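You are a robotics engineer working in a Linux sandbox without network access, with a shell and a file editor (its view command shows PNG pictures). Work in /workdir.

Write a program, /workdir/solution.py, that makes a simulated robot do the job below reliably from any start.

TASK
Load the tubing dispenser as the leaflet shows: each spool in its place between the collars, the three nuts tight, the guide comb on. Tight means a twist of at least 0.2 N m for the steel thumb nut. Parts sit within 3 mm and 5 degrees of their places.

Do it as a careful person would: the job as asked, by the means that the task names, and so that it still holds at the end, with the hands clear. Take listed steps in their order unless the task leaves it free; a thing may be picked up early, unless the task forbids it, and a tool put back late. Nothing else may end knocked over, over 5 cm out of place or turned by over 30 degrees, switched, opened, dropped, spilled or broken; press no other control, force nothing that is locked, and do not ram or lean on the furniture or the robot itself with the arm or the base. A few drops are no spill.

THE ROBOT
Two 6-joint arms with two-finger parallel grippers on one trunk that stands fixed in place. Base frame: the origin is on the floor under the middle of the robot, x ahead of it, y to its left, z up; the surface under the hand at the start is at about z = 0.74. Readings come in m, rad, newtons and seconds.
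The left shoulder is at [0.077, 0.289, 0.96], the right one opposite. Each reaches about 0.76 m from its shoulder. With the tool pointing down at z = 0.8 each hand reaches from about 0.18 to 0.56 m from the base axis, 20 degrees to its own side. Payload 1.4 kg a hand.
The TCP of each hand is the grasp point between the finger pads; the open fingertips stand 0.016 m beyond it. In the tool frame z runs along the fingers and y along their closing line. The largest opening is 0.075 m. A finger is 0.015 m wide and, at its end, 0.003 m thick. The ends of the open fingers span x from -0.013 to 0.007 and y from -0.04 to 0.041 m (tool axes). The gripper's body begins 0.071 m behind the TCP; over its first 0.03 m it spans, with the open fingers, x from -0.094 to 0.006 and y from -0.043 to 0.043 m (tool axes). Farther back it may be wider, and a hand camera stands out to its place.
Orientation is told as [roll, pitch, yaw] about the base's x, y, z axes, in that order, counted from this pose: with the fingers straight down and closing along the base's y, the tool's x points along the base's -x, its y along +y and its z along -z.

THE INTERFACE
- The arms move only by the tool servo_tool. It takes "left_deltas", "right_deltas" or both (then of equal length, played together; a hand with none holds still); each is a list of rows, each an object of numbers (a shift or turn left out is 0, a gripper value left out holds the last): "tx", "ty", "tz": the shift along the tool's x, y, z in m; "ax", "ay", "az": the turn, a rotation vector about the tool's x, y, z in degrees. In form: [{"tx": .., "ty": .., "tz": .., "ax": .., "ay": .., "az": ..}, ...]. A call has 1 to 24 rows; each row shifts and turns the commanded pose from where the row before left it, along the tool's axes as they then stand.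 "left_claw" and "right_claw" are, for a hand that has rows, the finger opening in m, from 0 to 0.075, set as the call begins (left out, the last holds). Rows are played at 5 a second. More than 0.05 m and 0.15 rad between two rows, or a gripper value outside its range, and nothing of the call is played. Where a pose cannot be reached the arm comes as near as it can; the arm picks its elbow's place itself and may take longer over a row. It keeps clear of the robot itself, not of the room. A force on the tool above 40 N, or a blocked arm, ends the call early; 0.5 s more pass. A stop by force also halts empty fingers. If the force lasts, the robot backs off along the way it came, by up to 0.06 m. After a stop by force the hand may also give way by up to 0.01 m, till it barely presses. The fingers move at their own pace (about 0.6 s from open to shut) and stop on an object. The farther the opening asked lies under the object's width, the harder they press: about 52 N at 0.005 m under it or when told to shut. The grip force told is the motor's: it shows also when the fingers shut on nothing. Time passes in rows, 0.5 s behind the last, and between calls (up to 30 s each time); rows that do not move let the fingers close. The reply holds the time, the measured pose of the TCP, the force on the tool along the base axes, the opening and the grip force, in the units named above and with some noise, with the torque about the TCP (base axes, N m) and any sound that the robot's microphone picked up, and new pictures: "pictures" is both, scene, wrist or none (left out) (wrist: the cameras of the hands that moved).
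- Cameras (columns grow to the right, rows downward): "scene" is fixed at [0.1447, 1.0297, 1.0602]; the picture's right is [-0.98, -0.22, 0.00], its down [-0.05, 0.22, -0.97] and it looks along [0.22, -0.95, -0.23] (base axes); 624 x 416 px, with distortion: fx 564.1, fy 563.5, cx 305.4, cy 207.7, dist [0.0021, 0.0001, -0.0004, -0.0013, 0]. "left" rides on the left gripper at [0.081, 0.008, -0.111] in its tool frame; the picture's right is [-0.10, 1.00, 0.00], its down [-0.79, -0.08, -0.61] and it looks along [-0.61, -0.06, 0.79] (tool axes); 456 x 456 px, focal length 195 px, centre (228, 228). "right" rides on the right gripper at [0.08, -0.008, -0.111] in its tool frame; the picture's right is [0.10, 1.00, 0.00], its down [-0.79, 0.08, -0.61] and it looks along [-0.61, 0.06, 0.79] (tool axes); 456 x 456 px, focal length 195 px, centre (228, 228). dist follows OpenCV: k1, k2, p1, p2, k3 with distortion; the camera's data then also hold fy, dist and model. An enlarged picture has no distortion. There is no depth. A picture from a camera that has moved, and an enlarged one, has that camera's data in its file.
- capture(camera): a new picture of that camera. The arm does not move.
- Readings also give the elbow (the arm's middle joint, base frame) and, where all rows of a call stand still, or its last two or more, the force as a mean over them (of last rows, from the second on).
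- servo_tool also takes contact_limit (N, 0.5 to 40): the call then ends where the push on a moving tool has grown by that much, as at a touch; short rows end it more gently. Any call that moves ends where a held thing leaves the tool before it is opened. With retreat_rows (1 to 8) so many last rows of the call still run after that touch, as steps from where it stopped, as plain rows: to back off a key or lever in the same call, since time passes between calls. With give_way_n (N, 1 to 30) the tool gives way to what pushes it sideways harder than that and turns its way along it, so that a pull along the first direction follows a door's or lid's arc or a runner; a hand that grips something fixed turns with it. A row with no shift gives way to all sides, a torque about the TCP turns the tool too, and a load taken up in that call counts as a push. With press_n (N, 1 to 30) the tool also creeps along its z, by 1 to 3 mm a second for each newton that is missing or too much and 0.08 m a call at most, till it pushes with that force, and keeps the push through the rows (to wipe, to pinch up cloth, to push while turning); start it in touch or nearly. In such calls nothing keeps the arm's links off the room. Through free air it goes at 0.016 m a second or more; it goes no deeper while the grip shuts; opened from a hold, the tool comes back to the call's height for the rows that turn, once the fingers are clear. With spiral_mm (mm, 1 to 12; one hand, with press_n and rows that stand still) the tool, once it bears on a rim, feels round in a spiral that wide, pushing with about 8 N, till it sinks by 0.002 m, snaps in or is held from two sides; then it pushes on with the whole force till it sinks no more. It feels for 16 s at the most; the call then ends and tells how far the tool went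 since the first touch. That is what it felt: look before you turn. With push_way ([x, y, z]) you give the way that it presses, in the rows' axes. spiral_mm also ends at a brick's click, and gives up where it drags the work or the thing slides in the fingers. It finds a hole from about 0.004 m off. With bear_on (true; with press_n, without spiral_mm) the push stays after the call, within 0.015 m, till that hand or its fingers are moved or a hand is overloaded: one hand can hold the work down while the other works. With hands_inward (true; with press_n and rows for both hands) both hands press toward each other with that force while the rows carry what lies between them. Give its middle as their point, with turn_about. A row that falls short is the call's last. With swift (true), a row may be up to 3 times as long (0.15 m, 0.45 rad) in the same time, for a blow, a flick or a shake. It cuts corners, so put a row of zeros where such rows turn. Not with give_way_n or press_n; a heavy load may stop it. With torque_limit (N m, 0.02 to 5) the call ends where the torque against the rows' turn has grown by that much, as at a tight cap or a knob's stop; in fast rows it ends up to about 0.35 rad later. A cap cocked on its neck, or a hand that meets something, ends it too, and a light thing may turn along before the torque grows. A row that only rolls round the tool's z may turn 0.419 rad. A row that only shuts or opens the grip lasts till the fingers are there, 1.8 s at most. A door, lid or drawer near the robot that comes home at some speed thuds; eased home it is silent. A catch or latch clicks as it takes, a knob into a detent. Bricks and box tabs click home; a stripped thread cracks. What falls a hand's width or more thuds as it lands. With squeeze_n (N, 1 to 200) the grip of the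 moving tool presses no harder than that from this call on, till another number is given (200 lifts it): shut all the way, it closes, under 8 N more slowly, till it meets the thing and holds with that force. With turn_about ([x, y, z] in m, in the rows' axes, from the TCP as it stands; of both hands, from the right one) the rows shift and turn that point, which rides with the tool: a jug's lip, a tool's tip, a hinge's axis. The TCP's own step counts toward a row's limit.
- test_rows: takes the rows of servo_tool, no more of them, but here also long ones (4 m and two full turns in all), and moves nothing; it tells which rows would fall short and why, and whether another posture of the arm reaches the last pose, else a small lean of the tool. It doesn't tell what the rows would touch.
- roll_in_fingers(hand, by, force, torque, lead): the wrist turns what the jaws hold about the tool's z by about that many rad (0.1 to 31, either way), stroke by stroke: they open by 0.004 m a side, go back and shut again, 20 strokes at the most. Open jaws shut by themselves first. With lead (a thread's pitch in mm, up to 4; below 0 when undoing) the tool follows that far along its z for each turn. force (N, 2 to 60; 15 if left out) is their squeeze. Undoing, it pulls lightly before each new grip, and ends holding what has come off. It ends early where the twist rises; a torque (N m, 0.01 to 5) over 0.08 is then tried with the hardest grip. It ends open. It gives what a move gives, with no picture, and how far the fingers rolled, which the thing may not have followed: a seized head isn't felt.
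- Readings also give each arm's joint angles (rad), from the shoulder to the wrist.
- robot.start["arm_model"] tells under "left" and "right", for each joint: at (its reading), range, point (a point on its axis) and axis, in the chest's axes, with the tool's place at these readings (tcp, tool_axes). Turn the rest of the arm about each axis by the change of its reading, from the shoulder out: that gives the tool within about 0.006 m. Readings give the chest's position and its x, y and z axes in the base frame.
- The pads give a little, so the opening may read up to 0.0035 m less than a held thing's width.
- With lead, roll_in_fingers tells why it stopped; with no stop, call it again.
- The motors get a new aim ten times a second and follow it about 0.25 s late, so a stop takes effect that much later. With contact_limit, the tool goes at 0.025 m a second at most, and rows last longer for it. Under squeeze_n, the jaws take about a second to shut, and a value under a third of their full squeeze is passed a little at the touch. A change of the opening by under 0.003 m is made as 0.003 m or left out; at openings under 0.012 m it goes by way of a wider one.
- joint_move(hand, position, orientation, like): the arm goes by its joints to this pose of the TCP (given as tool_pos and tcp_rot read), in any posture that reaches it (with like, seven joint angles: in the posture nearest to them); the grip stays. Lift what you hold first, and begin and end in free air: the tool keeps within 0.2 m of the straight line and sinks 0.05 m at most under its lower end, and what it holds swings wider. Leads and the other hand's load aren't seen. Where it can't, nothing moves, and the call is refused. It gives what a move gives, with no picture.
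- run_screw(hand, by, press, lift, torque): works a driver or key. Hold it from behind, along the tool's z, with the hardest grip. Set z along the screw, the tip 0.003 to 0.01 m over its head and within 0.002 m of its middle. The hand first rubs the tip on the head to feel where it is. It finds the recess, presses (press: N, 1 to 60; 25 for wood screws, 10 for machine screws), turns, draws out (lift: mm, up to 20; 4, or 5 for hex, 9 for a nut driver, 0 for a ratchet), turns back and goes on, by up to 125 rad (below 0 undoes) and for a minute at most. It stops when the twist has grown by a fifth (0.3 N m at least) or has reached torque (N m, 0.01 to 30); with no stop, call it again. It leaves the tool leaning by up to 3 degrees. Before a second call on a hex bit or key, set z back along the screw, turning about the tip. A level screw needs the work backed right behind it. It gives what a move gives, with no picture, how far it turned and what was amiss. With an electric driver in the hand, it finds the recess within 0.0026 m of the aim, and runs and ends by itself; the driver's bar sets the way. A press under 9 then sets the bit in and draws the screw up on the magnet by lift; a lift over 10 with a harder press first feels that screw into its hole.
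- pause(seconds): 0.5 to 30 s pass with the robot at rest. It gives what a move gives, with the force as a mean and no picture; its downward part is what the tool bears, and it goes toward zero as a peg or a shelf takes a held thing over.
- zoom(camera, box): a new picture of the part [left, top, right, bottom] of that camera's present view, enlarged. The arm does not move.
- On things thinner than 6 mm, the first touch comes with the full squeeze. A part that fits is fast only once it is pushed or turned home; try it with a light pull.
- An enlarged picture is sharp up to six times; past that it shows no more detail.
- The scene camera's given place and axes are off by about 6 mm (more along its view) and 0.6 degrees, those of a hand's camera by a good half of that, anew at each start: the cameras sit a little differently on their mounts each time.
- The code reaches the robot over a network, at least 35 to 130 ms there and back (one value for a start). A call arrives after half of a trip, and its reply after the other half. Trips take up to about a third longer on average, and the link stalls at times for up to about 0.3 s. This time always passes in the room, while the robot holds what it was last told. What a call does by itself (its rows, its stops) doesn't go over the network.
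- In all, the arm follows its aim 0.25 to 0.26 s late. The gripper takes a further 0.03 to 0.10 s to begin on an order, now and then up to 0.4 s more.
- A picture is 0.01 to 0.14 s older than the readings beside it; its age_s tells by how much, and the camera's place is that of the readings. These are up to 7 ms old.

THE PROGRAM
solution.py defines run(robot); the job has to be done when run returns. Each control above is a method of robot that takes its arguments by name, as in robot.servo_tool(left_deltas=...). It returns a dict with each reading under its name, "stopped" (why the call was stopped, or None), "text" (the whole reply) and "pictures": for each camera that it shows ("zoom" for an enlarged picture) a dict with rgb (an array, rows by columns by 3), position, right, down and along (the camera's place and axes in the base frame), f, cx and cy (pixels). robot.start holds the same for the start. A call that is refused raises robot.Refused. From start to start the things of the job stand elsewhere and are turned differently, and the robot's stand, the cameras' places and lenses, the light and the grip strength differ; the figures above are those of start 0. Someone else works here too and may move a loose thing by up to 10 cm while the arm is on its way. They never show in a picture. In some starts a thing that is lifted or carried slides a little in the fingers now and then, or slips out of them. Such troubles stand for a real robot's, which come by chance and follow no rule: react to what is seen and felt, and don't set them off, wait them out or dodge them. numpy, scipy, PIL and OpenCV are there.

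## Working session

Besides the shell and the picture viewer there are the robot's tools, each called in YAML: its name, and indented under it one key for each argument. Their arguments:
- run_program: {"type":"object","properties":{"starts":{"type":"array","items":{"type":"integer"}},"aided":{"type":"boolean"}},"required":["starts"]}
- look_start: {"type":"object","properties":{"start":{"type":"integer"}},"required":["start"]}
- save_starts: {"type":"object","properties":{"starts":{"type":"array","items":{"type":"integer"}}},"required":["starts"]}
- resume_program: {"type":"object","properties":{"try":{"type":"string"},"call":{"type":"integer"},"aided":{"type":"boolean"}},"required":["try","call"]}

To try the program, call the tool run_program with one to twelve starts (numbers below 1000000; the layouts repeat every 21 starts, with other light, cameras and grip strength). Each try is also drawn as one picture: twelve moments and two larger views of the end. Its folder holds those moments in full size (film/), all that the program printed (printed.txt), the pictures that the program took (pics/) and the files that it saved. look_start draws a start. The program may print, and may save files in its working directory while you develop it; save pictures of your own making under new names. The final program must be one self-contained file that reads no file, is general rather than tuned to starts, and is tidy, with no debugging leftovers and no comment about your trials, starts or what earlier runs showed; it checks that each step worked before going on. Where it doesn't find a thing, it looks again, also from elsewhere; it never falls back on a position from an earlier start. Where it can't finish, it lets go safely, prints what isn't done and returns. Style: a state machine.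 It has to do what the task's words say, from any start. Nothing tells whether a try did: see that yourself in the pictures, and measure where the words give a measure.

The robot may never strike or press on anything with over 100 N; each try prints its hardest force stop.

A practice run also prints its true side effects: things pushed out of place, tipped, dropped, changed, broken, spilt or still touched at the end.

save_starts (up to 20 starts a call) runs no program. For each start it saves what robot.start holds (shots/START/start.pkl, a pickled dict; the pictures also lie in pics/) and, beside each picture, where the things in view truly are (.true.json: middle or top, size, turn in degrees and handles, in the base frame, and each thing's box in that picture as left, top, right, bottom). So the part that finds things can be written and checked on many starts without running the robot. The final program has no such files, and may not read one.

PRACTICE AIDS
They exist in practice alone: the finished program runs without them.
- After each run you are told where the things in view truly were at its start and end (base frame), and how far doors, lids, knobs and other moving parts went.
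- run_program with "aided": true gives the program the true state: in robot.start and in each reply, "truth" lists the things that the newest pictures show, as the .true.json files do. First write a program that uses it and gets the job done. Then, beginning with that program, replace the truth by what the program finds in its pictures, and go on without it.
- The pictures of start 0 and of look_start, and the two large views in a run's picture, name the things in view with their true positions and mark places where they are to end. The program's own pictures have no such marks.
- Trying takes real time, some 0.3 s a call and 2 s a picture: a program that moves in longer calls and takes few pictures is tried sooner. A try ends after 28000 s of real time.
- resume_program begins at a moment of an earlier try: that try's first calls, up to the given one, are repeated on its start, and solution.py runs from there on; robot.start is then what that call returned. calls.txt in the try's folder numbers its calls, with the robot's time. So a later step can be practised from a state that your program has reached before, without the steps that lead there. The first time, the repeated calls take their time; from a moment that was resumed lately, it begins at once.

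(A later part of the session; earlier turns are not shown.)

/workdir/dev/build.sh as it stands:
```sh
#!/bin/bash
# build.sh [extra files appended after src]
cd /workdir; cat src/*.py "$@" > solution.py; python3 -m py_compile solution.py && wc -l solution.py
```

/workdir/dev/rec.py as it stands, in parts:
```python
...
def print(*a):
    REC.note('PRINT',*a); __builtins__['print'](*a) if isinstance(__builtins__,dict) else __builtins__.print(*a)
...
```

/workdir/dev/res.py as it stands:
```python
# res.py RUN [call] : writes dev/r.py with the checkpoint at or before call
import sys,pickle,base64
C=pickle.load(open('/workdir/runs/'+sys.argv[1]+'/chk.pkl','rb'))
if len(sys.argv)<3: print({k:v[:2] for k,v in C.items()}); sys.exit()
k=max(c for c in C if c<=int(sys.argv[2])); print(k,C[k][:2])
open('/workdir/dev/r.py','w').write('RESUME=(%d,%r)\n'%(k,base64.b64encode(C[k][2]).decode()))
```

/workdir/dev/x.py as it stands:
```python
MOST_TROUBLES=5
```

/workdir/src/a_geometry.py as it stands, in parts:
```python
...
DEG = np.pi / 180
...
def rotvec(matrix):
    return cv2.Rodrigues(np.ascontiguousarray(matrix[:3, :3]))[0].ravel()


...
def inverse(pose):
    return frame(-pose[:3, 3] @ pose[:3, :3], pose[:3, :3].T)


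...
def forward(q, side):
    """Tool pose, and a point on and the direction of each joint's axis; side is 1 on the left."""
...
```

```bash
cd /workdir; python3 dev/res.py 028_start0 51; cat > tmp/x1.py <<'E'
def test(job,arm,q):
    step=inverse(arm.command)@forward(q,arm.side)[0]
    r=REC.test_rows(**{arm.name+'_deltas':[dict(zip(("tx","ty","tz","ax","ay","az"),[*step[:3,3].tolist(),*(rotvec(step)/DEG).tolist()]))]})
    return r
def HOOK(job):
    arm=job.bench.arms[1]
    r=test(job,arm,np.array([1.17,1.09,1.06,0.44,1.53,0])); print({k:v for k,v in r.items() if k not in('truth',)})
    r=test(job,arm,np.array([0.5,0.9,1.06,0.9,1.53,0])); print(r['text'])
    for q0 in (0.9,1.0,1.1,1.2,1.3):
        for q1 in (0.3,0.6,0.9,1.2):
            t=test(job,arm,np.array([q0,q1,1.0,1.8-q1*0.8-0.4,1.57,0]))['text']; print(q0,q1,t[:230].replace('\n',' | '))
STOP=lambda job:True
E
dev/build.sh dev/rec.py dev/x.py dev/r.py tmp/x1.py
```

```text
51 ('approach', 0)
1864 solution.py
```

resume_program:
  try: "028_start0"
  call: 51
  aided: true

```text
start 0: the program ran to its end; ended at 86 s after 22 calls; force stops 0; side effects: none; picture: runs/029_start0/film.png
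truly, at the start (base frame, m): brass foot collar middle [0.287, -0.171, 0.75], turned -86.0 degrees; brass foot collar middle [0.291, -0.232, 0.75], turned -86.0 degrees; brass foot collar middle [0.295, -0.294, 0.75], turned -86.0 degrees; black tubing spool middle [0.357, 0.417, 0.762], turned -23.0 degrees; red tubing spool middle [0.265, 0.333, 0.762], turned 177.0 degrees; blue tubing spool middle [0.445, 0.413, 0.762], turned 17.0 degrees; black spacer middle [0.349, -0.166, 0.753], turned -86.0 degrees; black spacer middle [0.353, -0.228, 0.753], turned -86.0 degrees; black spacer middle [0.357, -0.29, 0.753], turned -86.0 degrees; yellow tubing spool middle [0.441, 0.325, 0.762], turned -103.0 degrees; green tubing spool middle [0.269, 0.421, 0.762], turned -63.0 degrees; orange tubing spool middle [0.353, 0.329, 0.762], turned -143.0 degrees; white brake collar middle [0.41, -0.162, 0.75], turned -86.0 degrees; white brake collar middle [0.415, -0.224, 0.75], turned -86.0 degrees; white brake collar middle [0.419, -0.286, 0.75], turned -86.0 degrees; top bar middle [0.276, 0.112, 0.746], turned 95.0 degrees
truly, at the end (base frame, m): brass foot collar middle [0.287, -0.171, 0.75], turned -86.0 degrees; brass foot collar middle [0.291, -0.232, 0.75], turned -86.0 degrees; brass foot collar middle [0.295, -0.294, 0.75], turned -86.0 degrees; black tubing spool middle [0.357, 0.417, 0.762], turned -23.0 degrees; red tubing spool middle [0.265, 0.333, 0.762], turned 177.0 degrees; blue tubing spool middle [0.445, 0.413, 0.762], turned 17.0 degrees; black spacer middle [0.349, -0.166, 0.753], turned -86.0 degrees; black spacer middle [0.353, -0.228, 0.753], turned -86.0 degrees; black spacer middle [0.357, -0.29, 0.753], turned -86.0 degrees; yellow tubing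 spool middle [0.441, 0.325, 0.762], turned -103.0 degrees; green tubing spool middle [0.269, 0.421, 0.762], turned -63.0 degrees; orange tubing spool middle [0.353, 0.329, 0.762], turned -143.0 degrees; white brake collar middle [0.41, -0.162, 0.75], turned -86.0 degrees; white brake collar middle [0.415, -0.224, 0.75], turned -86.0 degrees; white brake collar middle [0.419, -0.286, 0.75], turned -86.0 degrees; top bar middle [0.276, 0.112, 0.746], turned 95.0 degrees
{'stopped': None, 'text': 'left hand would fall short: row 1 (row 1: the arm would meet the other arm; short by 0.005 m and 0.017 rad; no clear posture reaches the last pose from here; it does with the tool turned by [-0.087, 0.209, -0.14] rad about the base axes)', 'left hand would fall short': 'row 1 (row 1: the arm would meet the other arm; short by 0.005 m and 0.017 rad; no clear posture reaches the last pose from here; it does with the tool turned by [-0.087, 0.209, -0.14] rad about the base axes)', 'pictures': {}}
every row is in reach
0.9 0.3 every row is in reach
0.9 0.6 every row is in reach
0.9 0.9 every row is in reach
0.9 1.2 every row is in reach
1.0 0.3 every row is in reach
1.0 0.6 every row is in reach
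1.0 0.9 every row is in reach
1.0 1.2 every row is in reach
1.1 0.3 every row is in reach
1.1 0.6 every row is in reach
1.1 0.9 every row is in reach
1.1 1.2 every row is in reach
1.2 0.3 every row is in reach
1.2 0.6 every row is in reach
1.2 0.9 every row is in reach
1.2 1.2 every row is in reach
1.3 0.3 every row is in reach
1.3 0.6 every row is in reach
1.3 0.9 every row is in reach
1.3 1.2 left hand would fall short: row 1 (row 1: the arm would meet the robot's body; short by 0.164 m and 0.367 rad; no clear posture reaches the last pose from here; it does with the tool turned by [-0.436, 0.209, -0.175] rad about the
placed 0 tight 0 calls 73 real 5 s
```

View /workdir/runs/028_start15/film.png

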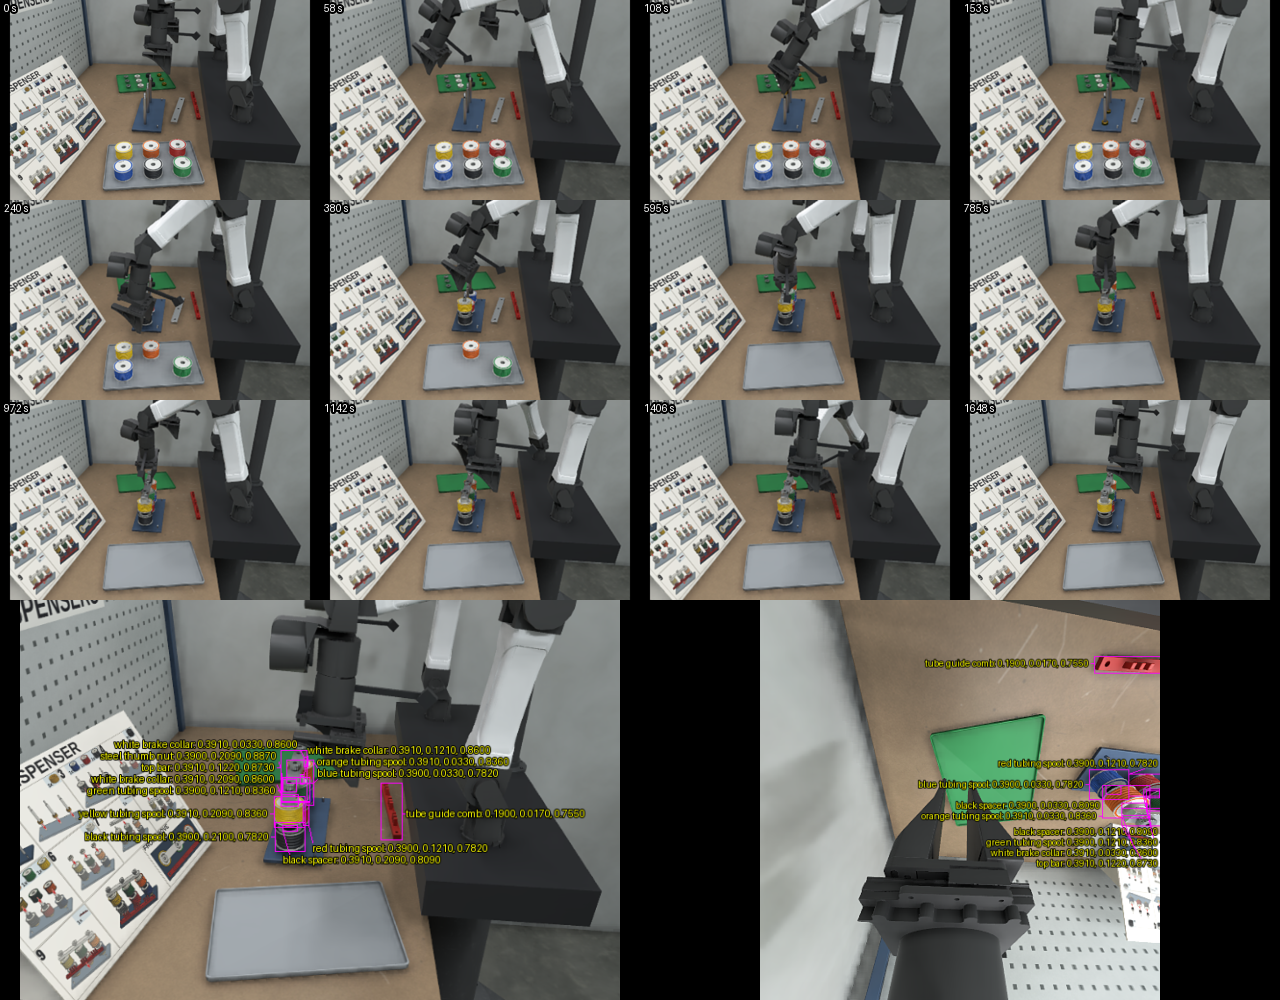

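```bash
cd /workdir; wc -l src/*.py dev/*; cat src/a_geometry.py src/b_shapes.py
```

```text
   165 src/a_geometry.py
   187 src/b_shapes.py
   148 src/c_belief.py
   198 src/d_vision.py
   149 src/d_vision2.py
   158 src/e_motion.py
   168 src/f_bench.py
   198 src/g_plan.py
   404 src/h_job.py
    40 dev/ba0.py
    30 dev/base0.py
    68 dev/base1.py
     3 dev/build.sh
    50 dev/dims.py
    19 dev/disc.py
     8 dev/ed.py
    39 dev/err0.py
    50 dev/err1.py
    53 dev/fing.py
   138 dev/fit0.py
    18 dev/jl.py
    40 dev/kin.py
    41 dev/lay.py
    36 dev/lib.py
    13 dev/meas.py
    11 dev/mont.py
     3 dev/n.sh
    16 dev/ov.py
     1 dev/r.py
    21 dev/reach.py
    75 dev/rec.py
     6 dev/res.py
    25 dev/t1.py
    41 dev/t2.py
    26 dev/t3.py
    18 dev/t4.py
    15 dev/util.py
     1 dev/x.py
    27 dev/x_close.py
    21 dev/x_dither.py
     9 dev/x_survey.py
    13 dev/zv.py
  2750 total
"""Loads the tubing dispenser as its leaflet shows.

The arms are soft and their readings are degrees off, so all fine work is steered by the hand
cameras: one Kalman filter holds the errors of both arms and the poses of all things, and is
corrected by fitting the things' edges to each picture. A state machine takes the leaflet's
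steps one by one, and checks each before it goes on.
"""
import contextlib
import functools
import itertools

import cv2
import numpy as np

MM = 0.001
DEG = np.pi / 180
UP = np.array([0.0, 0.0, 1.0])
TABLE = 0.74


# ---------------------------------------------------------------- frames (4 x 4 matrices)

def rot(vector):
    return cv2.Rodrigues(np.array(vector, float))[0]


def rotvec(matrix):
    return cv2.Rodrigues(np.ascontiguousarray(matrix[:3, :3]))[0].ravel()


def frame(place=(0, 0, 0), axes=np.eye(3)):
    pose = np.eye(4)
    pose[:3, :3], pose[:3, 3] = axes, place
    return pose


def standing(x, y, z, yaw=0.0):
    return frame((x, y, z), rot(UP * yaw))


def inverse(pose):
    return frame(-pose[:3, 3] @ pose[:3, :3], pose[:3, :3].T)


def transform(pose, points):
    return np.asarray(points) @ pose[:3, :3].T + pose[:3, 3]


def shifted(pose, shift):
    return frame(pose[:3, 3] + shift, pose[:3, :3])


def lifted(pose, height):
    return shifted(pose, UP * height)


def turned(pose, vector, about):
    turn = rot(vector)
    return frame(about + turn @ (pose[:3, 3] - about), turn @ pose[:3, :3])


def between(first, last, part):
    turn = rotvec(first[:3, :3].T @ last[:3, :3])
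    return frame(first[:3, 3] + part * (last[:3, 3] - first[:3, 3]), first[:3, :3] @ rot(part * turn))


def gap(first, last):
    """Distance and angle between two poses."""
    return length(last[:3, 3] - first[:3, 3]), length(rotvec(first[:3, :3].T @ last[:3, :3]))


def length(vector):
    return float(np.linalg.norm(vector))


def wrap(angle, period=2 * np.pi):
    return (angle + period / 2) % period - period / 2


def yaw_of(pose):
    return np.arctan2(-pose[0, 1], pose[1, 1])


def lean_of(pose):
    return np.arccos(np.clip(pose[2, 2], -1, 1))


def hand_axes(yaw, tilt):
    """Tool axes with a level closing line and the fingers tilted from straight down toward yaw."""
    return rot(UP * yaw) @ rot((0, -tilt, 0)) @ np.diag([-1.0, 1.0, -1.0])


def twists(points, axes):
    """Velocity at the origin and spin (6 x n) of unit turns about these axes through these points."""
    return np.concatenate([np.cross(points, axes), axes], axis=-1).T


def free_twists(pose, axes):
    """Twists of the shifts along, and the turns about, these axes at the origin of pose."""
    return np.hstack([np.vstack([axes, np.zeros((3, 3))]), twists(pose[:3, 3], axes.T)])


# ---------------------------------------------------------------- kinematics of one arm

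SHOULDER = np.array([0.06, 0.3, 0.96])
SHOULDER_OUT, UPPER_ARM, FOREARM, WRIST, ELBOW_BEND = 0.02, 0.264, 0.2522, 0.0741, 0.2402
WRIST_TO_TCP = np.array([0.0439, 0.0, 0.1662])
LOWEST = np.array([-2.583, -1.536, 0.035, -1.536, 0.035, -2.059])
HIGHEST = np.array([3.019, 2.059, 3.054, 1.536, 3.107, 2.059])
LINK_WEIGHTS = np.array([13.7, 9.8, 4.4, 3.9, 5.9])


def arm_plane(azimuth):
    cos, sin = np.cos(azimuth), np.sin(azimuth)
    return np.array([cos, sin, 0.0]), np.array([-sin, cos, 0.0])


def forward(q, side):
    """Tool pose, and a point on and the direction of each joint's axis; side is 1 on the left."""
    out, across = arm_plane(-side * q[0])

    def ray(angle):
        return np.sin(angle) * out + np.cos(angle) * UP

    root = SHOULDER * (1, side, 1)
    shoulder = root + SHOULDER_OUT * out
    elbow = shoulder + UPPER_ARM * ray(q[1])
    knuckle = elbow + FOREARM * ray(q[1] + q[2] - ELBOW_BEND)
    pitch = q[1] + q[2] + q[3]
    wrist = knuckle + WRIST * ray(pitch)
    swing = side * ray(pitch - np.pi / 2)
    axes = (rot(swing * (q[4] - np.pi / 2)) @ np.stack([-side * swing, across, ray(pitch)], 1)
            @ rot(-side * q[5] * UP))
    return (frame(wrist + axes @ WRIST_TO_TCP, axes),
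            np.array([root, shoulder, elbow, knuckle, wrist, wrist]),
            np.array([-side * UP, across, across, across, swing, -side * axes[:, 2]]))


def backward(pose, side):
    """Joint angles for a tool pose, and how much farther the arm could stretch."""
    axes = pose[:3, :3]
    wrist = pose[:3, 3] - axes @ WRIST_TO_TCP - SHOULDER * (1, side, 1)
    azimuth = np.arctan2(wrist[1], wrist[0])
    out, across = arm_plane(azimuth)
    pitch = np.arctan2(axes[:, 2] @ out, axes[2, 2]) % (2 * np.pi)
    along, normal = np.sin(pitch) * out + np.cos(pitch) * UP, np.sin(pitch) * UP - np.cos(pitch) * out
    swing = np.arcsin(np.clip(axes[:, 2] @ across, -1, 1))
    far, high = wrist @ out - SHOULDER_OUT - WRIST * np.sin(pitch), wrist[2] - WRIST * np.cos(pitch)
    span = np.hypot(far, high)
    bend = np.arccos(np.clip((span ** 2 - UPPER_ARM ** 2 - FOREARM ** 2) / (2 * UPPER_ARM * FOREARM), -1, 1))
    raised = np.arctan2(far, high) - np.arctan2(FOREARM * np.sin(bend), UPPER_ARM + FOREARM * np.cos(bend))
    roll = (rot(normal * swing) @ np.stack([-normal, across, along], 1)).T @ axes
    q = np.array([-side * azimuth, raised, bend + ELBOW_BEND, pitch - raised - bend - ELBOW_BEND,
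                  np.pi / 2 + side * swing, -side * np.arctan2(roll[1, 0], roll[0, 0])])
    return q, UPPER_ARM + FOREARM - span


def gravity_torques(q, side):
    pose, points, axes = forward(q, side)
    centres = np.vstack([(points[1:4] + points[2:5]) / 2, points[4] + np.outer([0.02, 0.075], pose[:3, 2])])
    levers = centres[None] - points[:, None]
    torques = levers[..., 0] * axes[:, 1:2] - levers[..., 1] * axes[:, :1]
    return (np.triu(torques, -1) * LINK_WEIGHTS).sum(1)


# ---------------------------------------------------------------- shapes

class Drum:
    """An upright cylinder."""

    def __init__(self, radius, low, high, x=0.0, y=0.0, ends=(True, True)):
        self.radius, self.low, self.high = radius * MM, low * MM, high * MM
        self.middle, self.ends = np.array([x, y]) * MM, ends

    def outlines(self, eye):
        lines = [circle(self.radius, z, *self.middle) for z, seen in zip((self.low, self.high), self.ends) if seen]
        away = eye[:2] - self.middle
        if length(away) > self.radius:
            for sign in (-1, 1):
                angle = np.arctan2(away[1], away[0]) + sign * np.arccos(self.radius / length(away))
                x, y = self.middle + self.radius * np.array([np.cos(angle), np.sin(angle)])
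                lines.append(straight((x, y, self.low), (x, y, self.high), (np.cos(angle), np.sin(angle), 0)))
        return lines

    def hides(self, points, eye, grow):
        start, way = points[:, :2] - self.middle, eye - points
        a, b = (way[:, :2] ** 2).sum(1) + 1e-12, (start * way[:, :2]).sum(1)
        root = np.sqrt(np.maximum(b * b - a * ((start ** 2).sum(1) - (self.radius + grow) ** 2), 0))
        caps = np.sort((np.array([self.low - grow, self.high + grow]) - points[:, 2]) / (way[:, 2] + 1e-12), 0)
        return np.maximum((-b - root) / a, caps[0]).clip(0) < np.minimum((-b + root) / a, caps[1]).clip(None, 1)

    def distance(self, points):
        sideways = np.linalg.norm(points[:, :2] - self.middle, axis=1) - self.radius
        return outside(np.stack([sideways, np.maximum(self.low - points[:, 2], points[:, 2] - self.high)], 1))


class Block:
    """A convex solid, given by its faces' outward normals and their distances from the origin."""

    def __init__(self, normals, offsets):
        scale = np.linalg.norm(normals, axis=1)
        self.normals, self.offsets = np.array(normals) / scale[:, None], np.array(offsets) * MM / scale

    def outlines(self, eye):
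        return []

    def hides(self, points, eye, grow):
        rate = (eye - points) @ self.normals.T + 1e-12
        crossing = (self.offsets + grow[:, None] - points @ self.normals.T) / rate
        return np.where(rate < 0, crossing, 0).max(1).clip(0) < np.where(rate > 0, crossing, 1).min(1).clip(None, 1)

    def distance(self, points):
        return outside(points @ self.normals.T - self.offsets)


class Box(Block):
    """A box. If its edges are rounded, only its contour is sought; a tint is the colour that ends there."""

    def __init__(self, xs, ys, zs, rounding=0.0, tint=None):
        self.limits, self.rounding, self.tint = np.array([xs, ys, zs]) * MM, rounding * MM, tint
        offsets = np.array([-xs[0], -ys[0], -zs[0], xs[1], ys[1], zs[1]])
        super().__init__(np.vstack([-np.eye(3), np.eye(3)]), offsets - 0.3 * rounding)

    def outlines(self, eye):
        lines, core = [], self.limits + (self.rounding, -self.rounding)
        for along, a, b in ((0, 1, 2), (1, 2, 0), (2, 0, 1)):
            for i, j in ((0, 0), (0, 1), (1, 0), (1, 1)):
                ends, out = np.zeros((2, 3)), np.zeros(3)
                ends[:, along], ends[:, a], ends[:, b] = core[along], core[a, i], core[b, j]
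                out[a], out[b] = 2 * i - 1, 2 * j - 1
                facing = np.count_nonzero((eye - ends[0]) * out > 0)
                if facing == 1 or (facing == 2 and not self.rounding):
                    normal = np.cross(eye - ends[0], np.eye(3)[along])
                    normal *= np.sign(normal @ out) / length(normal)
                    lines.append(straight(*ends + self.rounding * normal, out, self.tint))
        return lines


def outside(excesses):
    return np.linalg.norm(excesses.clip(0), axis=1) + excesses.max(1).clip(None, 0)


def line(points, tangents, outward, tint=None):
    """Edge samples as rows of: point, tangent, outward direction, colour that falls off outward."""
    columns = points, tangents, outward, (0, 0, 0) if tint is None else tint
    return np.hstack([np.broadcast_to(column, points.shape) for column in columns])


def circle(radius, z, x=0.0, y=0.0):
    angles = np.linspace(0, 2 * np.pi, int(16 + 1.4 * radius / MM), endpoint=False)
    outward = np.stack([np.cos(angles), np.sin(angles), 0 * angles], 1)
    return line((x, y, z) + radius * outward, np.cross(UP, outward), outward)


def straight(start, end, outward, tint=None):
    span = np.subtract(end, start)
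    count = int(np.clip(length(span) / (2.5 * MM), 2, 40))
    return line(start + np.outer((np.arange(count) + 0.5) / count, span), span / length(span), outward, tint)


def lattice(*spans):
    """Points on the faces of a box whose spans are given in mm."""
    ticks = [np.linspace(low, high, int((high - low) / 8) + 2) for low, high in spans]
    points = np.stack(np.meshgrid(*ticks), -1).reshape(-1, 3)
    return points[((points == points.min(0)) | (points == points.max(0))).any(1)] * MM


class Shape:
    """Solids and further edges (holes, printed rings), about the middle of the thing's underside."""

    def __init__(self, solids, marks=(), width=0, height=0, reach=None, weight=0.0):
        self.solids, self.marks, self.weight = solids, list(marks), weight
        self.width, self.height = width * MM, height * MM
        self.round = reach is None
        self.reach = self.width / 2 if self.round else reach * MM
        if self.round:
            self.skin = np.vstack([circle(self.reach, z)[::2, :3] for z in (0, self.height / 2, self.height)])
        else:
            self.skin = lattice((-width / 2, width / 2), (-reach, reach), (0, height))

    def outlines(self, eye):
        return [edge for solid in self.solids for edge in solid.outlines(eye)] + self.marks


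def holes(radius, height, ys=(0,)):
    return [circle(radius * MM, z * MM, 0, y * MM) for y in ys for z in (0, height)]


def collar(width, height, weight):
    return Shape([Drum(width / 2, 0.7, height - 0.7)], holes(8, height) + holes(width / 2 - 0.7, height),
                 width, height, weight=weight)


def finger_solids(opening):
    """The fingers and the gripper's body in the tool's frame."""
    half = opening / 2 / MM
    solids = [Box((-100, 14), (-70, 70), (-100, -52))]
    for s in (-1, 1):
        sides = [(0, -s, 0), (1, 0, 0.11), (-1, 0, 0.66), (0, 0, 1), (0, 0, -1)]
        solids.append(Block(sides + [(0, s, 0.09)], [-half, 7.7, 18.2, 16, 15, half + 4.3]))
        solids.append(Block(sides + [(0, s, 0.42)], [-half, 8, 18.2, -15, 60, half - 0.7]))
    return solids


def finger_skin(opening):
    """Points on the fingers in the tool's frame."""
    return np.array([(x, sign * (opening / 2 / MM + y), z) for z in np.linspace(-56, 16, 10)
                     for x in np.linspace(0.66 * z - 18.2, 7.7 - 0.11 * z, 3 + int((16 - z) / 10))
                     for y in (0, max(4.3 - 0.09 * z, -0.7 - 0.42 * z)) for sign in (-1, 1)]) * MM


def finger_shape(opening):
    """The outline of the fingers' ends as the hand's camera sees it."""
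    corners = np.array([(-31.4, 0, -20.2), (-7.9, 0, 15.65), (5.85, 0, 15.9), (5.85, 2.87, 15.9),
                        (9.3, 5.6, -15.5), (10.4, 10.9, -31.2)]) * MM + (0, opening / 2, 0)
    marks = []
    for mirror in ((1, -1, 1), (1, 1, 1)):
        for start, end, outward in zip(corners, corners[1:], ((0, -1, 0), (0, -1, 0), UP, (0, 1, 0), (0, 1, 0))):
            trim = 0.15 * (end - start)
            marks.append(straight((start + trim) * mirror, (end - trim) * mirror, np.multiply(outward, mirror), DARK))
    return Shape([], marks, reach=60)


BODY_SKIN = np.vstack([lattice((-96, 12), (-48, 48), (-105, -55)), lattice((-78, -10), (-34, 34), (-200, -105))[::2],
                       lattice((12, 66), (-10, 10), (-120, -104)),
                       transform(frame((0.081, 0, -0.11), rot((0, -38 * DEG, 0))), lattice((-15, 15), (-24, 24), (-18, 12)))])
BLUISH, REDDISH, DARK = (-0.9, 0, 0.9), (0.9, -0.9, 0), (-0.58, -0.58, -0.58)
RODS = (88, 0, -88)
PLATE_TOP, ROD_SHOULDER, ROD_TOP = 12, 127, 146.5
PIN_X, PIN_YS, PIN_TOP = -50, (110, -110), 23.2
TEETH = [group + offset for group in (70, 0, -70) for offset in (-13, 0, 13)]

BASE = Shape(
    [Box((-65.3, 45.6), (-129.6, 129.6), (2.7, PLATE_TOP), 2, BLUISH)]
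    + [Drum(5.85, PLATE_TOP, ROD_SHOULDER - 1.5, y=y, ends=(False, True)) for y in RODS]
    + [Drum(3.8, ROD_SHOULDER - 1, ROD_TOP - 2.5, y=y, ends=(False, False)) for y in RODS]
    + [Drum(3, PLATE_TOP, PIN_TOP - 1.5, PIN_X, y, ends=(True, False)) for y in PIN_YS],
    [circle(2.95 * MM, (ROD_TOP - 0.2) * MM, 0, y * MM) for y in RODS]
    + [circle(1.9 * MM, PIN_TOP * MM, PIN_X * MM, y * MM) for y in PIN_YS], 110, ROD_TOP, reach=146)
SPOOL = Shape([Drum(28, 34, 36), Drum(26.5, 2, 34, ends=(False, False)), Drum(28, 0, 2)],
              holes(8, 36) + holes(23.5, 36) + holes(26.9, 36), 56, 36, weight=0.55)
NUT = Shape([Drum(12.5, 5, 15, ends=(False, True)), Drum(8, 0, 5, ends=(False, False))], holes(4.35, 15), 26, 15,
            weight=0.55)
BAR = Shape([Box((-13, 13), (-108, 108), (0, 12))], holes(4.7, 12, RODS), 26, 12, reach=109, weight=1.5)
COMB = Shape([Box((-8, 8), (-120, 120), (0, 12), 0.4, REDDISH)]
             + [Box((-4, 4), (y - 2.9, y + 2.9), (11, 30), 1) for y in TEETH],
             holes(3.6, 12, PIN_YS), 16, 30, reach=121, weight=0.9)
PLATFORM = Shape([Box((-200, 172), (-445, 445), (790, 865))], reach=480)
PARKED_HAND = Box((-100, 100), (-65, 65), (-300, 20))
SHAPES = {"base": BASE, "brass collar": collar(26, 12, 0.5), "spacer": collar(28, 18, 0.15),
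          "white collar": collar(32, 12, 0.1), "spool": SPOOL, "nut": NUT, "bar": BAR, "comb": COMB}
```

```bash
cd /workdir; cat src/c_belief.py src/d_vision.py
```

```text
# ---------------------------------------------------------------- what is believed of arms and things

class Belief:
    """The joint covariance of the errors of all members: arms and things."""

    def __init__(self):
        self.cov, self.members = np.zeros((0, 0)), []

    def enrol(self, member, sigmas):
        known = len(self.cov)
        self.cov = np.pad(self.cov, (0, len(sigmas)))
        self.members.append(member)
        member.index = np.arange(known, len(self.cov))
        self.renew(member.index, sigmas)

    def renew(self, index, sigmas, keep=0.0):
        """Lets these errors keep only a part of what is known of them, and adds this much doubt."""
        self.cov[index, :] *= keep
        self.cov[:, index] *= keep
        self.cov[index, index] += np.square(sigmas)

    def correct(self, step):
        for member in self.members:
            member.correct(step[member.index])


RESTING = np.array([4 * MM, 4 * MM, 0.15 * MM, 0.05 * DEG, 0.05 * DEG, 2 * DEG])


class Thing:
    """A rigid thing; its pose is told in the robot's frame, or in that of the arm or thing that holds it."""

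    def __init__(self, belief, kind, shape, colour=None):
        self.belief, self.kind, self.shape, self.colour = belief, kind, shape, colour
        self.pose, self.holder, self.known = np.eye(4), None, False
        belief.enrol(self, RESTING)

    def settle(self, pose, sigmas=RESTING, holder=None):
        self.pose = pose if holder is None else inverse(holder.world()) @ pose
        self.holder, self.known = holder, True
        self.belief.renew(self.index, sigmas)

    def doubt(self, sigmas):
        self.belief.renew(self.index, sigmas, keep=1.0)

    def correct(self, step):
        self.pose = frame(self.pose[:3, 3] + step[:3], rot(step[3:]) @ self.pose[:3, :3])

    def world(self):
        return self.pose if self.holder is None else self.holder.world() @ self.pose

    def place(self):
        return self.world()[:3, 3]

    def skin(self):
        return transform(self.world(), self.shape.skin)

    def distance(self, points):
        local = transform(inverse(self.world()), points)
        return min(solid.distance(local).min() for solid in self.shape.solids)

    def twists(self):
        """How the thing moves with each error of the belief."""
        if self.holder is None:
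            matrix, axes = np.zeros((6, len(self.belief.cov))), np.eye(3)
        else:
            matrix, axes = self.holder.twists(), self.holder.world()[:3, :3]
        matrix[:, self.index] = free_twists(self.world(), axes)
        return matrix


CAMERA_MOUNTS = {"left": frame((0.0803, 0.008, -0.1103), rot((-0.4964, -0.5476, 1.6018))),
                 "right": frame((0.0807, -0.008, -0.1101), rot((-0.5332, -0.4842, 1.4155)))}
OFFSET, LOCAL, BACKLASH, SAG, STAND, MOUNT = (slice(6 * i, 6 * i + 6) for i in range(6))
LOCAL_SIGMA = 0.09 * DEG
USUAL_ERRORS = np.concatenate([
    np.array([0, 0, 0, 1.5, 0, 0]) * DEG, np.zeros(6), np.array([-15, -4, -1, -3, -9, -6]) * DEG / 100,
    np.array([0, 0.05, 0.05, 0.4, 1, 0]) * DEG, [6 * MM, 0, 0, 0, -0.4 * DEG, 0], np.zeros(6)])
ERROR_SIGMAS = np.concatenate([
    np.array([0.7, 1, 1, 2.2, 1.6, 1.6]) * DEG, np.full(6, LOCAL_SIGMA), np.full(6, 0.04 * DEG),
    np.array([0.01, 0.05, 0.1, 0.4, 0.6, 0.01]) * DEG,
    [8 * MM, 4 * MM, 4 * MM], [0.4 * DEG] * 3, [3 * MM] * 3, [0.3 * DEG] * 3])


class ArmModel:
    """Where an arm truly is, given its joint readings and the errors learnt so far."""

    def __init__(self, belief, name):
        self.belief, self.name, self.side = belief, name, 1 if name == "left" else -1
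        self.errors, self.way = USUAL_ERRORS.copy(), np.zeros(6)
        self.q, self.opening, self.reply = None, 0.075, None
        belief.enrol(self, ERROR_SIGMAS)
        self.fingers = Thing(belief, "fingers", finger_shape(self.opening))

    def read(self, reply):
        q = np.delete(reply[self.name + "_joint angles"], 2)
        pose, points, axes = forward(q, self.side)
        levers = np.cross(axes, pose[:3, 3] - points)
        q += levers @ np.linalg.solve(levers.T @ levers + 0.01 * np.eye(3), reply[self.name + "_tool_pos"] - pose[:3, 3])
        if self.q is not None and np.abs(q - self.q).max() > 0.0025:
            keep = 0.9 * np.exp(-length(q - self.q) / 0.6)
            self.errors[LOCAL] *= keep
            self.belief.renew(self.index[LOCAL], np.full(6, LOCAL_SIGMA * np.sqrt(1 - keep ** 2)), keep)
            self.way = np.clip(self.way + (q - self.q) / 0.003, -1, 1)
        self.q, self.opening, self.reply = q, reply[self.name + "_opening"], reply

    def correct(self, step):
        self.errors += step

    def misreading(self, q, way):
        errors = self.errors
        return errors[OFFSET] + errors[LOCAL] + errors[BACKLASH] * way + errors[SAG] * gravity_torques(q, self.side)

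    def stand(self):
        errors = self.errors[STAND]
        return turned(frame(errors[:3]), errors[3:], SHOULDER * (1, self.side, 1))

    def world(self):
        return self.stand() @ forward(self.q + self.misreading(self.q, self.way), self.side)[0]

    def hand(self):
        """The pose of the point between the pads."""
        return self.fingers.world()

    def mount(self):
        errors = self.errors[MOUNT]
        return turned(shifted(CAMERA_MOUNTS[self.name], errors[:3]), errors[3:],
                      CAMERA_MOUNTS[self.name][:3, 3] + errors[:3])

    def camera(self):
        return self.world() @ self.mount()

    def solve(self, hand, way=0.0):
        """The readings at which the hand truly has this pose, and the reach to spare."""
        q, spare = backward(inverse(self.stand()) @ hand @ inverse(self.fingers.pose), self.side)
        q = q - self.misreading(q, way)
        return q, min(spare, 0.15 * (q - LOWEST).min(), 0.15 * (HIGHEST - q).min())

    def twists(self, of_camera=False):
        _, points, axes = forward(self.q + self.misreading(self.q, self.way), self.side)
        joints = twists(points, axes)
        matrix = np.zeros((6, len(self.belief.cov)))
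        matrix[:, self.index] = np.hstack([
            joints, joints, joints * self.way, joints * gravity_torques(self.q, self.side),
            free_twists(frame(points[0]), np.eye(3)), free_twists(self.camera(), self.world()[:3, :3]) * of_camera])
        return matrix


# ---------------------------------------------------------------- fitting edges to a picture

def sample(image, pixels):
    pixels = pixels.astype(np.float32).reshape(len(pixels), -1, 2)
    return cv2.remap(image, pixels, None, cv2.INTER_LINEAR, borderMode=cv2.BORDER_REPLICATE)


def gradients(rgb):
    smooth = cv2.GaussianBlur(rgb.astype(np.float32), (0, 0), 0.7)
    return cv2.Scharr(smooth, -1, 1, 0, scale=1 / 32), cv2.Scharr(smooth, -1, 0, 1, scale=1 / 32)


def edge_field(dx, dy):
    """For each pixel, cosine and sine of twice the edge's direction, scaled by how clear the edge is."""
    xx, yy, xy = (dx * dx).sum(2), (dy * dy).sum(2), (dx * dy).sum(2)
    around = cv2.GaussianBlur(xx + yy, (0, 0), 3)
    return np.dstack([xx - yy, 2 * xy]) / (xx + yy + 0.4 * around + 40)[..., None]


def doubled(normals):
    return np.stack([normals[:, 0] ** 2 - normals[:, 1] ** 2, 2 * normals[:, 0] * normals[:, 1]], 1)


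class Edges:
    """The edge samples of some things that a view should show."""

    def __init__(self, view, things, others):
        self.view, self.things = view, things
        eye = view.arm.camera()[:3, 3]
        rows, owners, groups = [], [], []
        for number, thing in enumerate(things):
            for samples in thing.shape.outlines(transform(inverse(thing.world()), eye)):
                rows.append(samples)
                owners += [number] * len(samples)
                groups += [len(rows)] * len(samples)
        self.rows, self.owners = np.vstack(rows), np.array(owners)
        self.project()
        seen = view.shows(self.points, self.pixels, others, things, self.owners)
        groups = np.array(groups)[seen]
        self.rows, self.owners = self.rows[seen], self.owners[seen]
        self.shares = np.minimum(1, 6 / np.bincount(groups)[groups]) if seen.any() else np.zeros(0)
        self.project()

    def project(self):
        poses = np.array([thing.world() for thing in self.things])[self.owners]
        offsets, tangents, outward = (np.einsum("nij,nj->ni", poses[:, :3, :3], self.rows[:, k:k + 3])
                                      for k in (0, 3, 6))
        self.points = offsets + poses[:, :3, 3]
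        self.pixels, self.depths, self.slopes = self.view.project(self.points)
        along = np.einsum("nij,nj->ni", self.slopes, tangents)
        normals = along[:, ::-1] * (1, -1) / (np.linalg.norm(along, axis=1, keepdims=True) + 1e-9)
        inward = np.einsum("ni,nij,nj->n", normals, self.slopes, outward) < 0
        self.normals = np.where(inward[:, None], -normals, normals)

    def jacobian(self, directions):
        """How far each sample moves along its direction in the picture with each error of the belief."""
        push = np.einsum("ni,nij->nj", directions, self.slopes)
        wrenches = np.hstack([push, np.cross(self.points, push)])
        camera = self.view.arm.twists(of_camera=True)
        matrix = np.zeros((len(push), camera.shape[1]))
        for number in np.unique(self.owners):
            own = self.owners == number
            matrix[own] = wrenches[own] @ (self.things[number].twists() - camera)
        return matrix

    def match(self, reach):
        """For each sample, the distance along its normal to the likeliest edge, and its clearness."""
        steps = np.arange(-reach - 1, reach + 1.01, 0.5)
        pixels = self.pixels[:, None] + steps[:, None] * self.normals[:, None]
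        dx, dy = sample(self.view.dx, pixels), sample(self.view.dy, pixels)
        nx, ny = self.normals.T[..., None, None]
        across, along, tints = dx * nx + dy * ny, dy * nx - dx * ny, self.rows[:, None, 9:]
        strength = np.where(tints.any(2), -(across * tints).sum(2) - 0.5 * np.abs((along * tints).sum(2)),
                            np.linalg.norm(across, axis=2) - 0.5 * np.linalg.norm(along, axis=2))
        before, middle, after = strength[:, :-2], strength[:, 1:-1], strength[:, 2:]
        merit = np.sqrt(middle.clip(0)) * np.exp(-0.5 * (steps[1:-1] / reach) ** 2) * (middle >= before) * (middle > after)
        best = np.arange(len(merit)), merit.argmax(1)
        bend = np.minimum(before[best] - 2 * middle[best] + after[best], -1e-6)
        distances = steps[1:-1][best[1]] + 0.25 * np.clip((before[best] - after[best]) / bend, -1, 1)
        return distances, np.clip((middle[best] - 2) / 10, 0, 1) * (merit[best] > 0)


class View:
    """A picture from a hand's camera, taken with the arm where it now is."""

    def __init__(self, arm, picture):
        self.arm, self.belief = arm, arm.belief
        self.rgb, self.f = np.ascontiguousarray(picture["rgb"]), picture["f"]
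        self.centre = np.array([picture["cx"], picture["cy"]]) - 0.5
        self.dx, self.dy = gradients(self.rgb)
        self.field = edge_field(self.dx, self.dy)

    def project(self, points):
        """Pixels and depths of points, and how the pixels change with the points."""
        camera = self.arm.camera()
        local = transform(inverse(camera), points)
        depths = np.maximum(local[:, 2], 1e-3)
        flat = local[:, :2] / depths[:, None]
        slopes = (camera[:3, :2].T - flat[..., None] * camera[:3, 2]) * (self.f / depths)[:, None, None]
        return self.centre + self.f * flat, depths, slopes

    def frames(self, points):
        """Whether a fair part of these points lies in the picture, and they don't look too small."""
        pixels, depths, _ = self.project(points)
        inside = ((pixels > 0) & (pixels < self.rgb.shape[1::-1])).all(1)
        return inside.mean() > 0.08 and depths.mean() < 2.1 * MM * self.f

    def shows(self, points, pixels, others, things=(), owners=None):
        """Which points lie in the picture, hidden neither by the hand nor by a thing."""
        seen = ((pixels > 3) & (pixels < np.array(self.rgb.shape[1::-1]) - 4)).all(1)
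        eye = self.arm.camera()[:3, 3]
        screens = [(thing, thing.shape.solids) for thing in dict.fromkeys([*others, *things])]
        if self.arm.fingers not in things:
            screens.append((self.arm.fingers, finger_solids(self.arm.opening)))
        for thing, solids in screens:
            into = inverse(thing.world())
            local, viewpoint = transform(into, points[seen]), transform(into, eye)
            own = owners[seen] == things.index(thing) if thing in things else np.zeros(len(local), bool)
            grow = np.where(own, -0.3 * MM, 0.7 * MM)
            hidden = np.zeros(len(local), bool)
            for solid in solids:
                hidden |= solid.hides(local, viewpoint, grow)
            seen[seen] = ~hidden
        return seen

    def search(self, things, others):
        """The correction, within the belief's doubt, that best lays the things' edges on the picture's."""
        edges = Edges(self, things, others)
        root = np.linalg.cholesky(self.belief.cov)
        count = len(edges.rows)
        if count < 8:
            return np.zeros(len(root))
        moves = np.stack([edges.jacobian(np.tile(axis, (count, 1))) @ root for axis in np.eye(2)], 1)
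        _, sizes, ways = np.linalg.svd(moves.reshape(2 * count, -1) / np.sqrt(count), full_matrices=False)
        ways, sizes = ways[sizes > 0.4][:6], sizes[sizes > 0.4][:6]
        if not len(ways) or sizes[0] < 1.2:
            return np.zeros(len(root))
        some = np.linspace(0, count - 1, min(count, 250)).astype(int)
        moves, pixels, wanted = (moves[some] @ ways.T).reshape(-1, len(ways)), edges.pixels[some], doubled(edges.normals[some])
        random = np.random.default_rng(0)
        guesses, blur = random.normal(0, 1.4, (6000, len(ways))), np.clip(sizes[0] / 4, 1.5, 5)
        for _ in range(5):
            field = cv2.GaussianBlur(self.field, (0, 0), blur)
            found = sample(field, pixels + (guesses @ moves.T).reshape(len(guesses), -1, 2))
            merit = np.einsum("gni,ni->g", found, wanted) / len(some) * max(blur, 1.5) - 0.004 * (guesses ** 2).sum(1)
            best = guesses[np.argsort(-merit)[:40]]
            guesses = np.vstack([best, best.repeat(50, 0) + random.normal(0, 1, (2000, len(ways))) * np.minimum(0.6 * blur / sizes, 0.6)])
            blur = max(0.6 * blur, 0.8)
        return root @ ways.T @ best[0]

    def align(self, things, others, total):
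        """Gauss-Newton steps from the correction total on; gives the new total, information and scores."""
        prior = np.linalg.inv(self.belief.cov)
        information, edges = prior, None
        for reach in (4, 3, 2.5, 2, 1.5):
            if edges is None or reach == 2.5:
                edges = Edges(self, things, others)
            if len(edges.rows) < 4:
                return total, prior, {thing: (0.0, 0) for thing in things}
            misses, clearness = edges.match(reach)
            jacobian, step = edges.jacobian(edges.normals), np.zeros(len(prior))
            noise = np.hypot(0.5, 0.2 * MM * self.f / edges.depths)
            for _ in range(3):
                left = misses - jacobian @ step
                weights = edges.shares * clearness / noise ** 2 / (1 + (left / np.maximum(noise, reach / 3)) ** 2)
                information = prior + jacobian.T @ (jacobian * weights[:, None])
                step = np.linalg.solve(information, jacobian.T @ (weights * misses) - prior @ total)
            self.belief.correct(step)
            total = total + step
            edges.project()
        hits = np.sqrt(clearness) * (np.abs(misses - jacobian @ step) < 1.3 * noise)
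        self.last = edges, hits
        return total, information, {thing: (hits[own].mean() if own.any() else 0.0, own.sum())
                                    for number, thing in enumerate(things) for own in [edges.owners == number]}

    def fit(self, things, others, sought=()):
        """Corrects the belief by the things that the picture bears out; gives (score, samples) of each."""
        scores = {}
        while things:
            total = np.zeros(len(self.belief.cov))
            sought = [thing for thing in sought if thing in things]
            if sought:
                total = self.search(sought, others)
                self.belief.correct(total)
            total, information, found = self.align(things, others, total)
            scores.update(found)
            if not any(count and score < FAIR_SCORE for score, count in found.values()):
                cov = np.linalg.inv(information)
                self.belief.cov = (cov + cov.T) / 2
                break
            self.belief.correct(-total)
            things = [thing for thing in things if found[thing][0] >= FAIR_SCORE]
        return scores


FAIR_SCORE = 0.3
```

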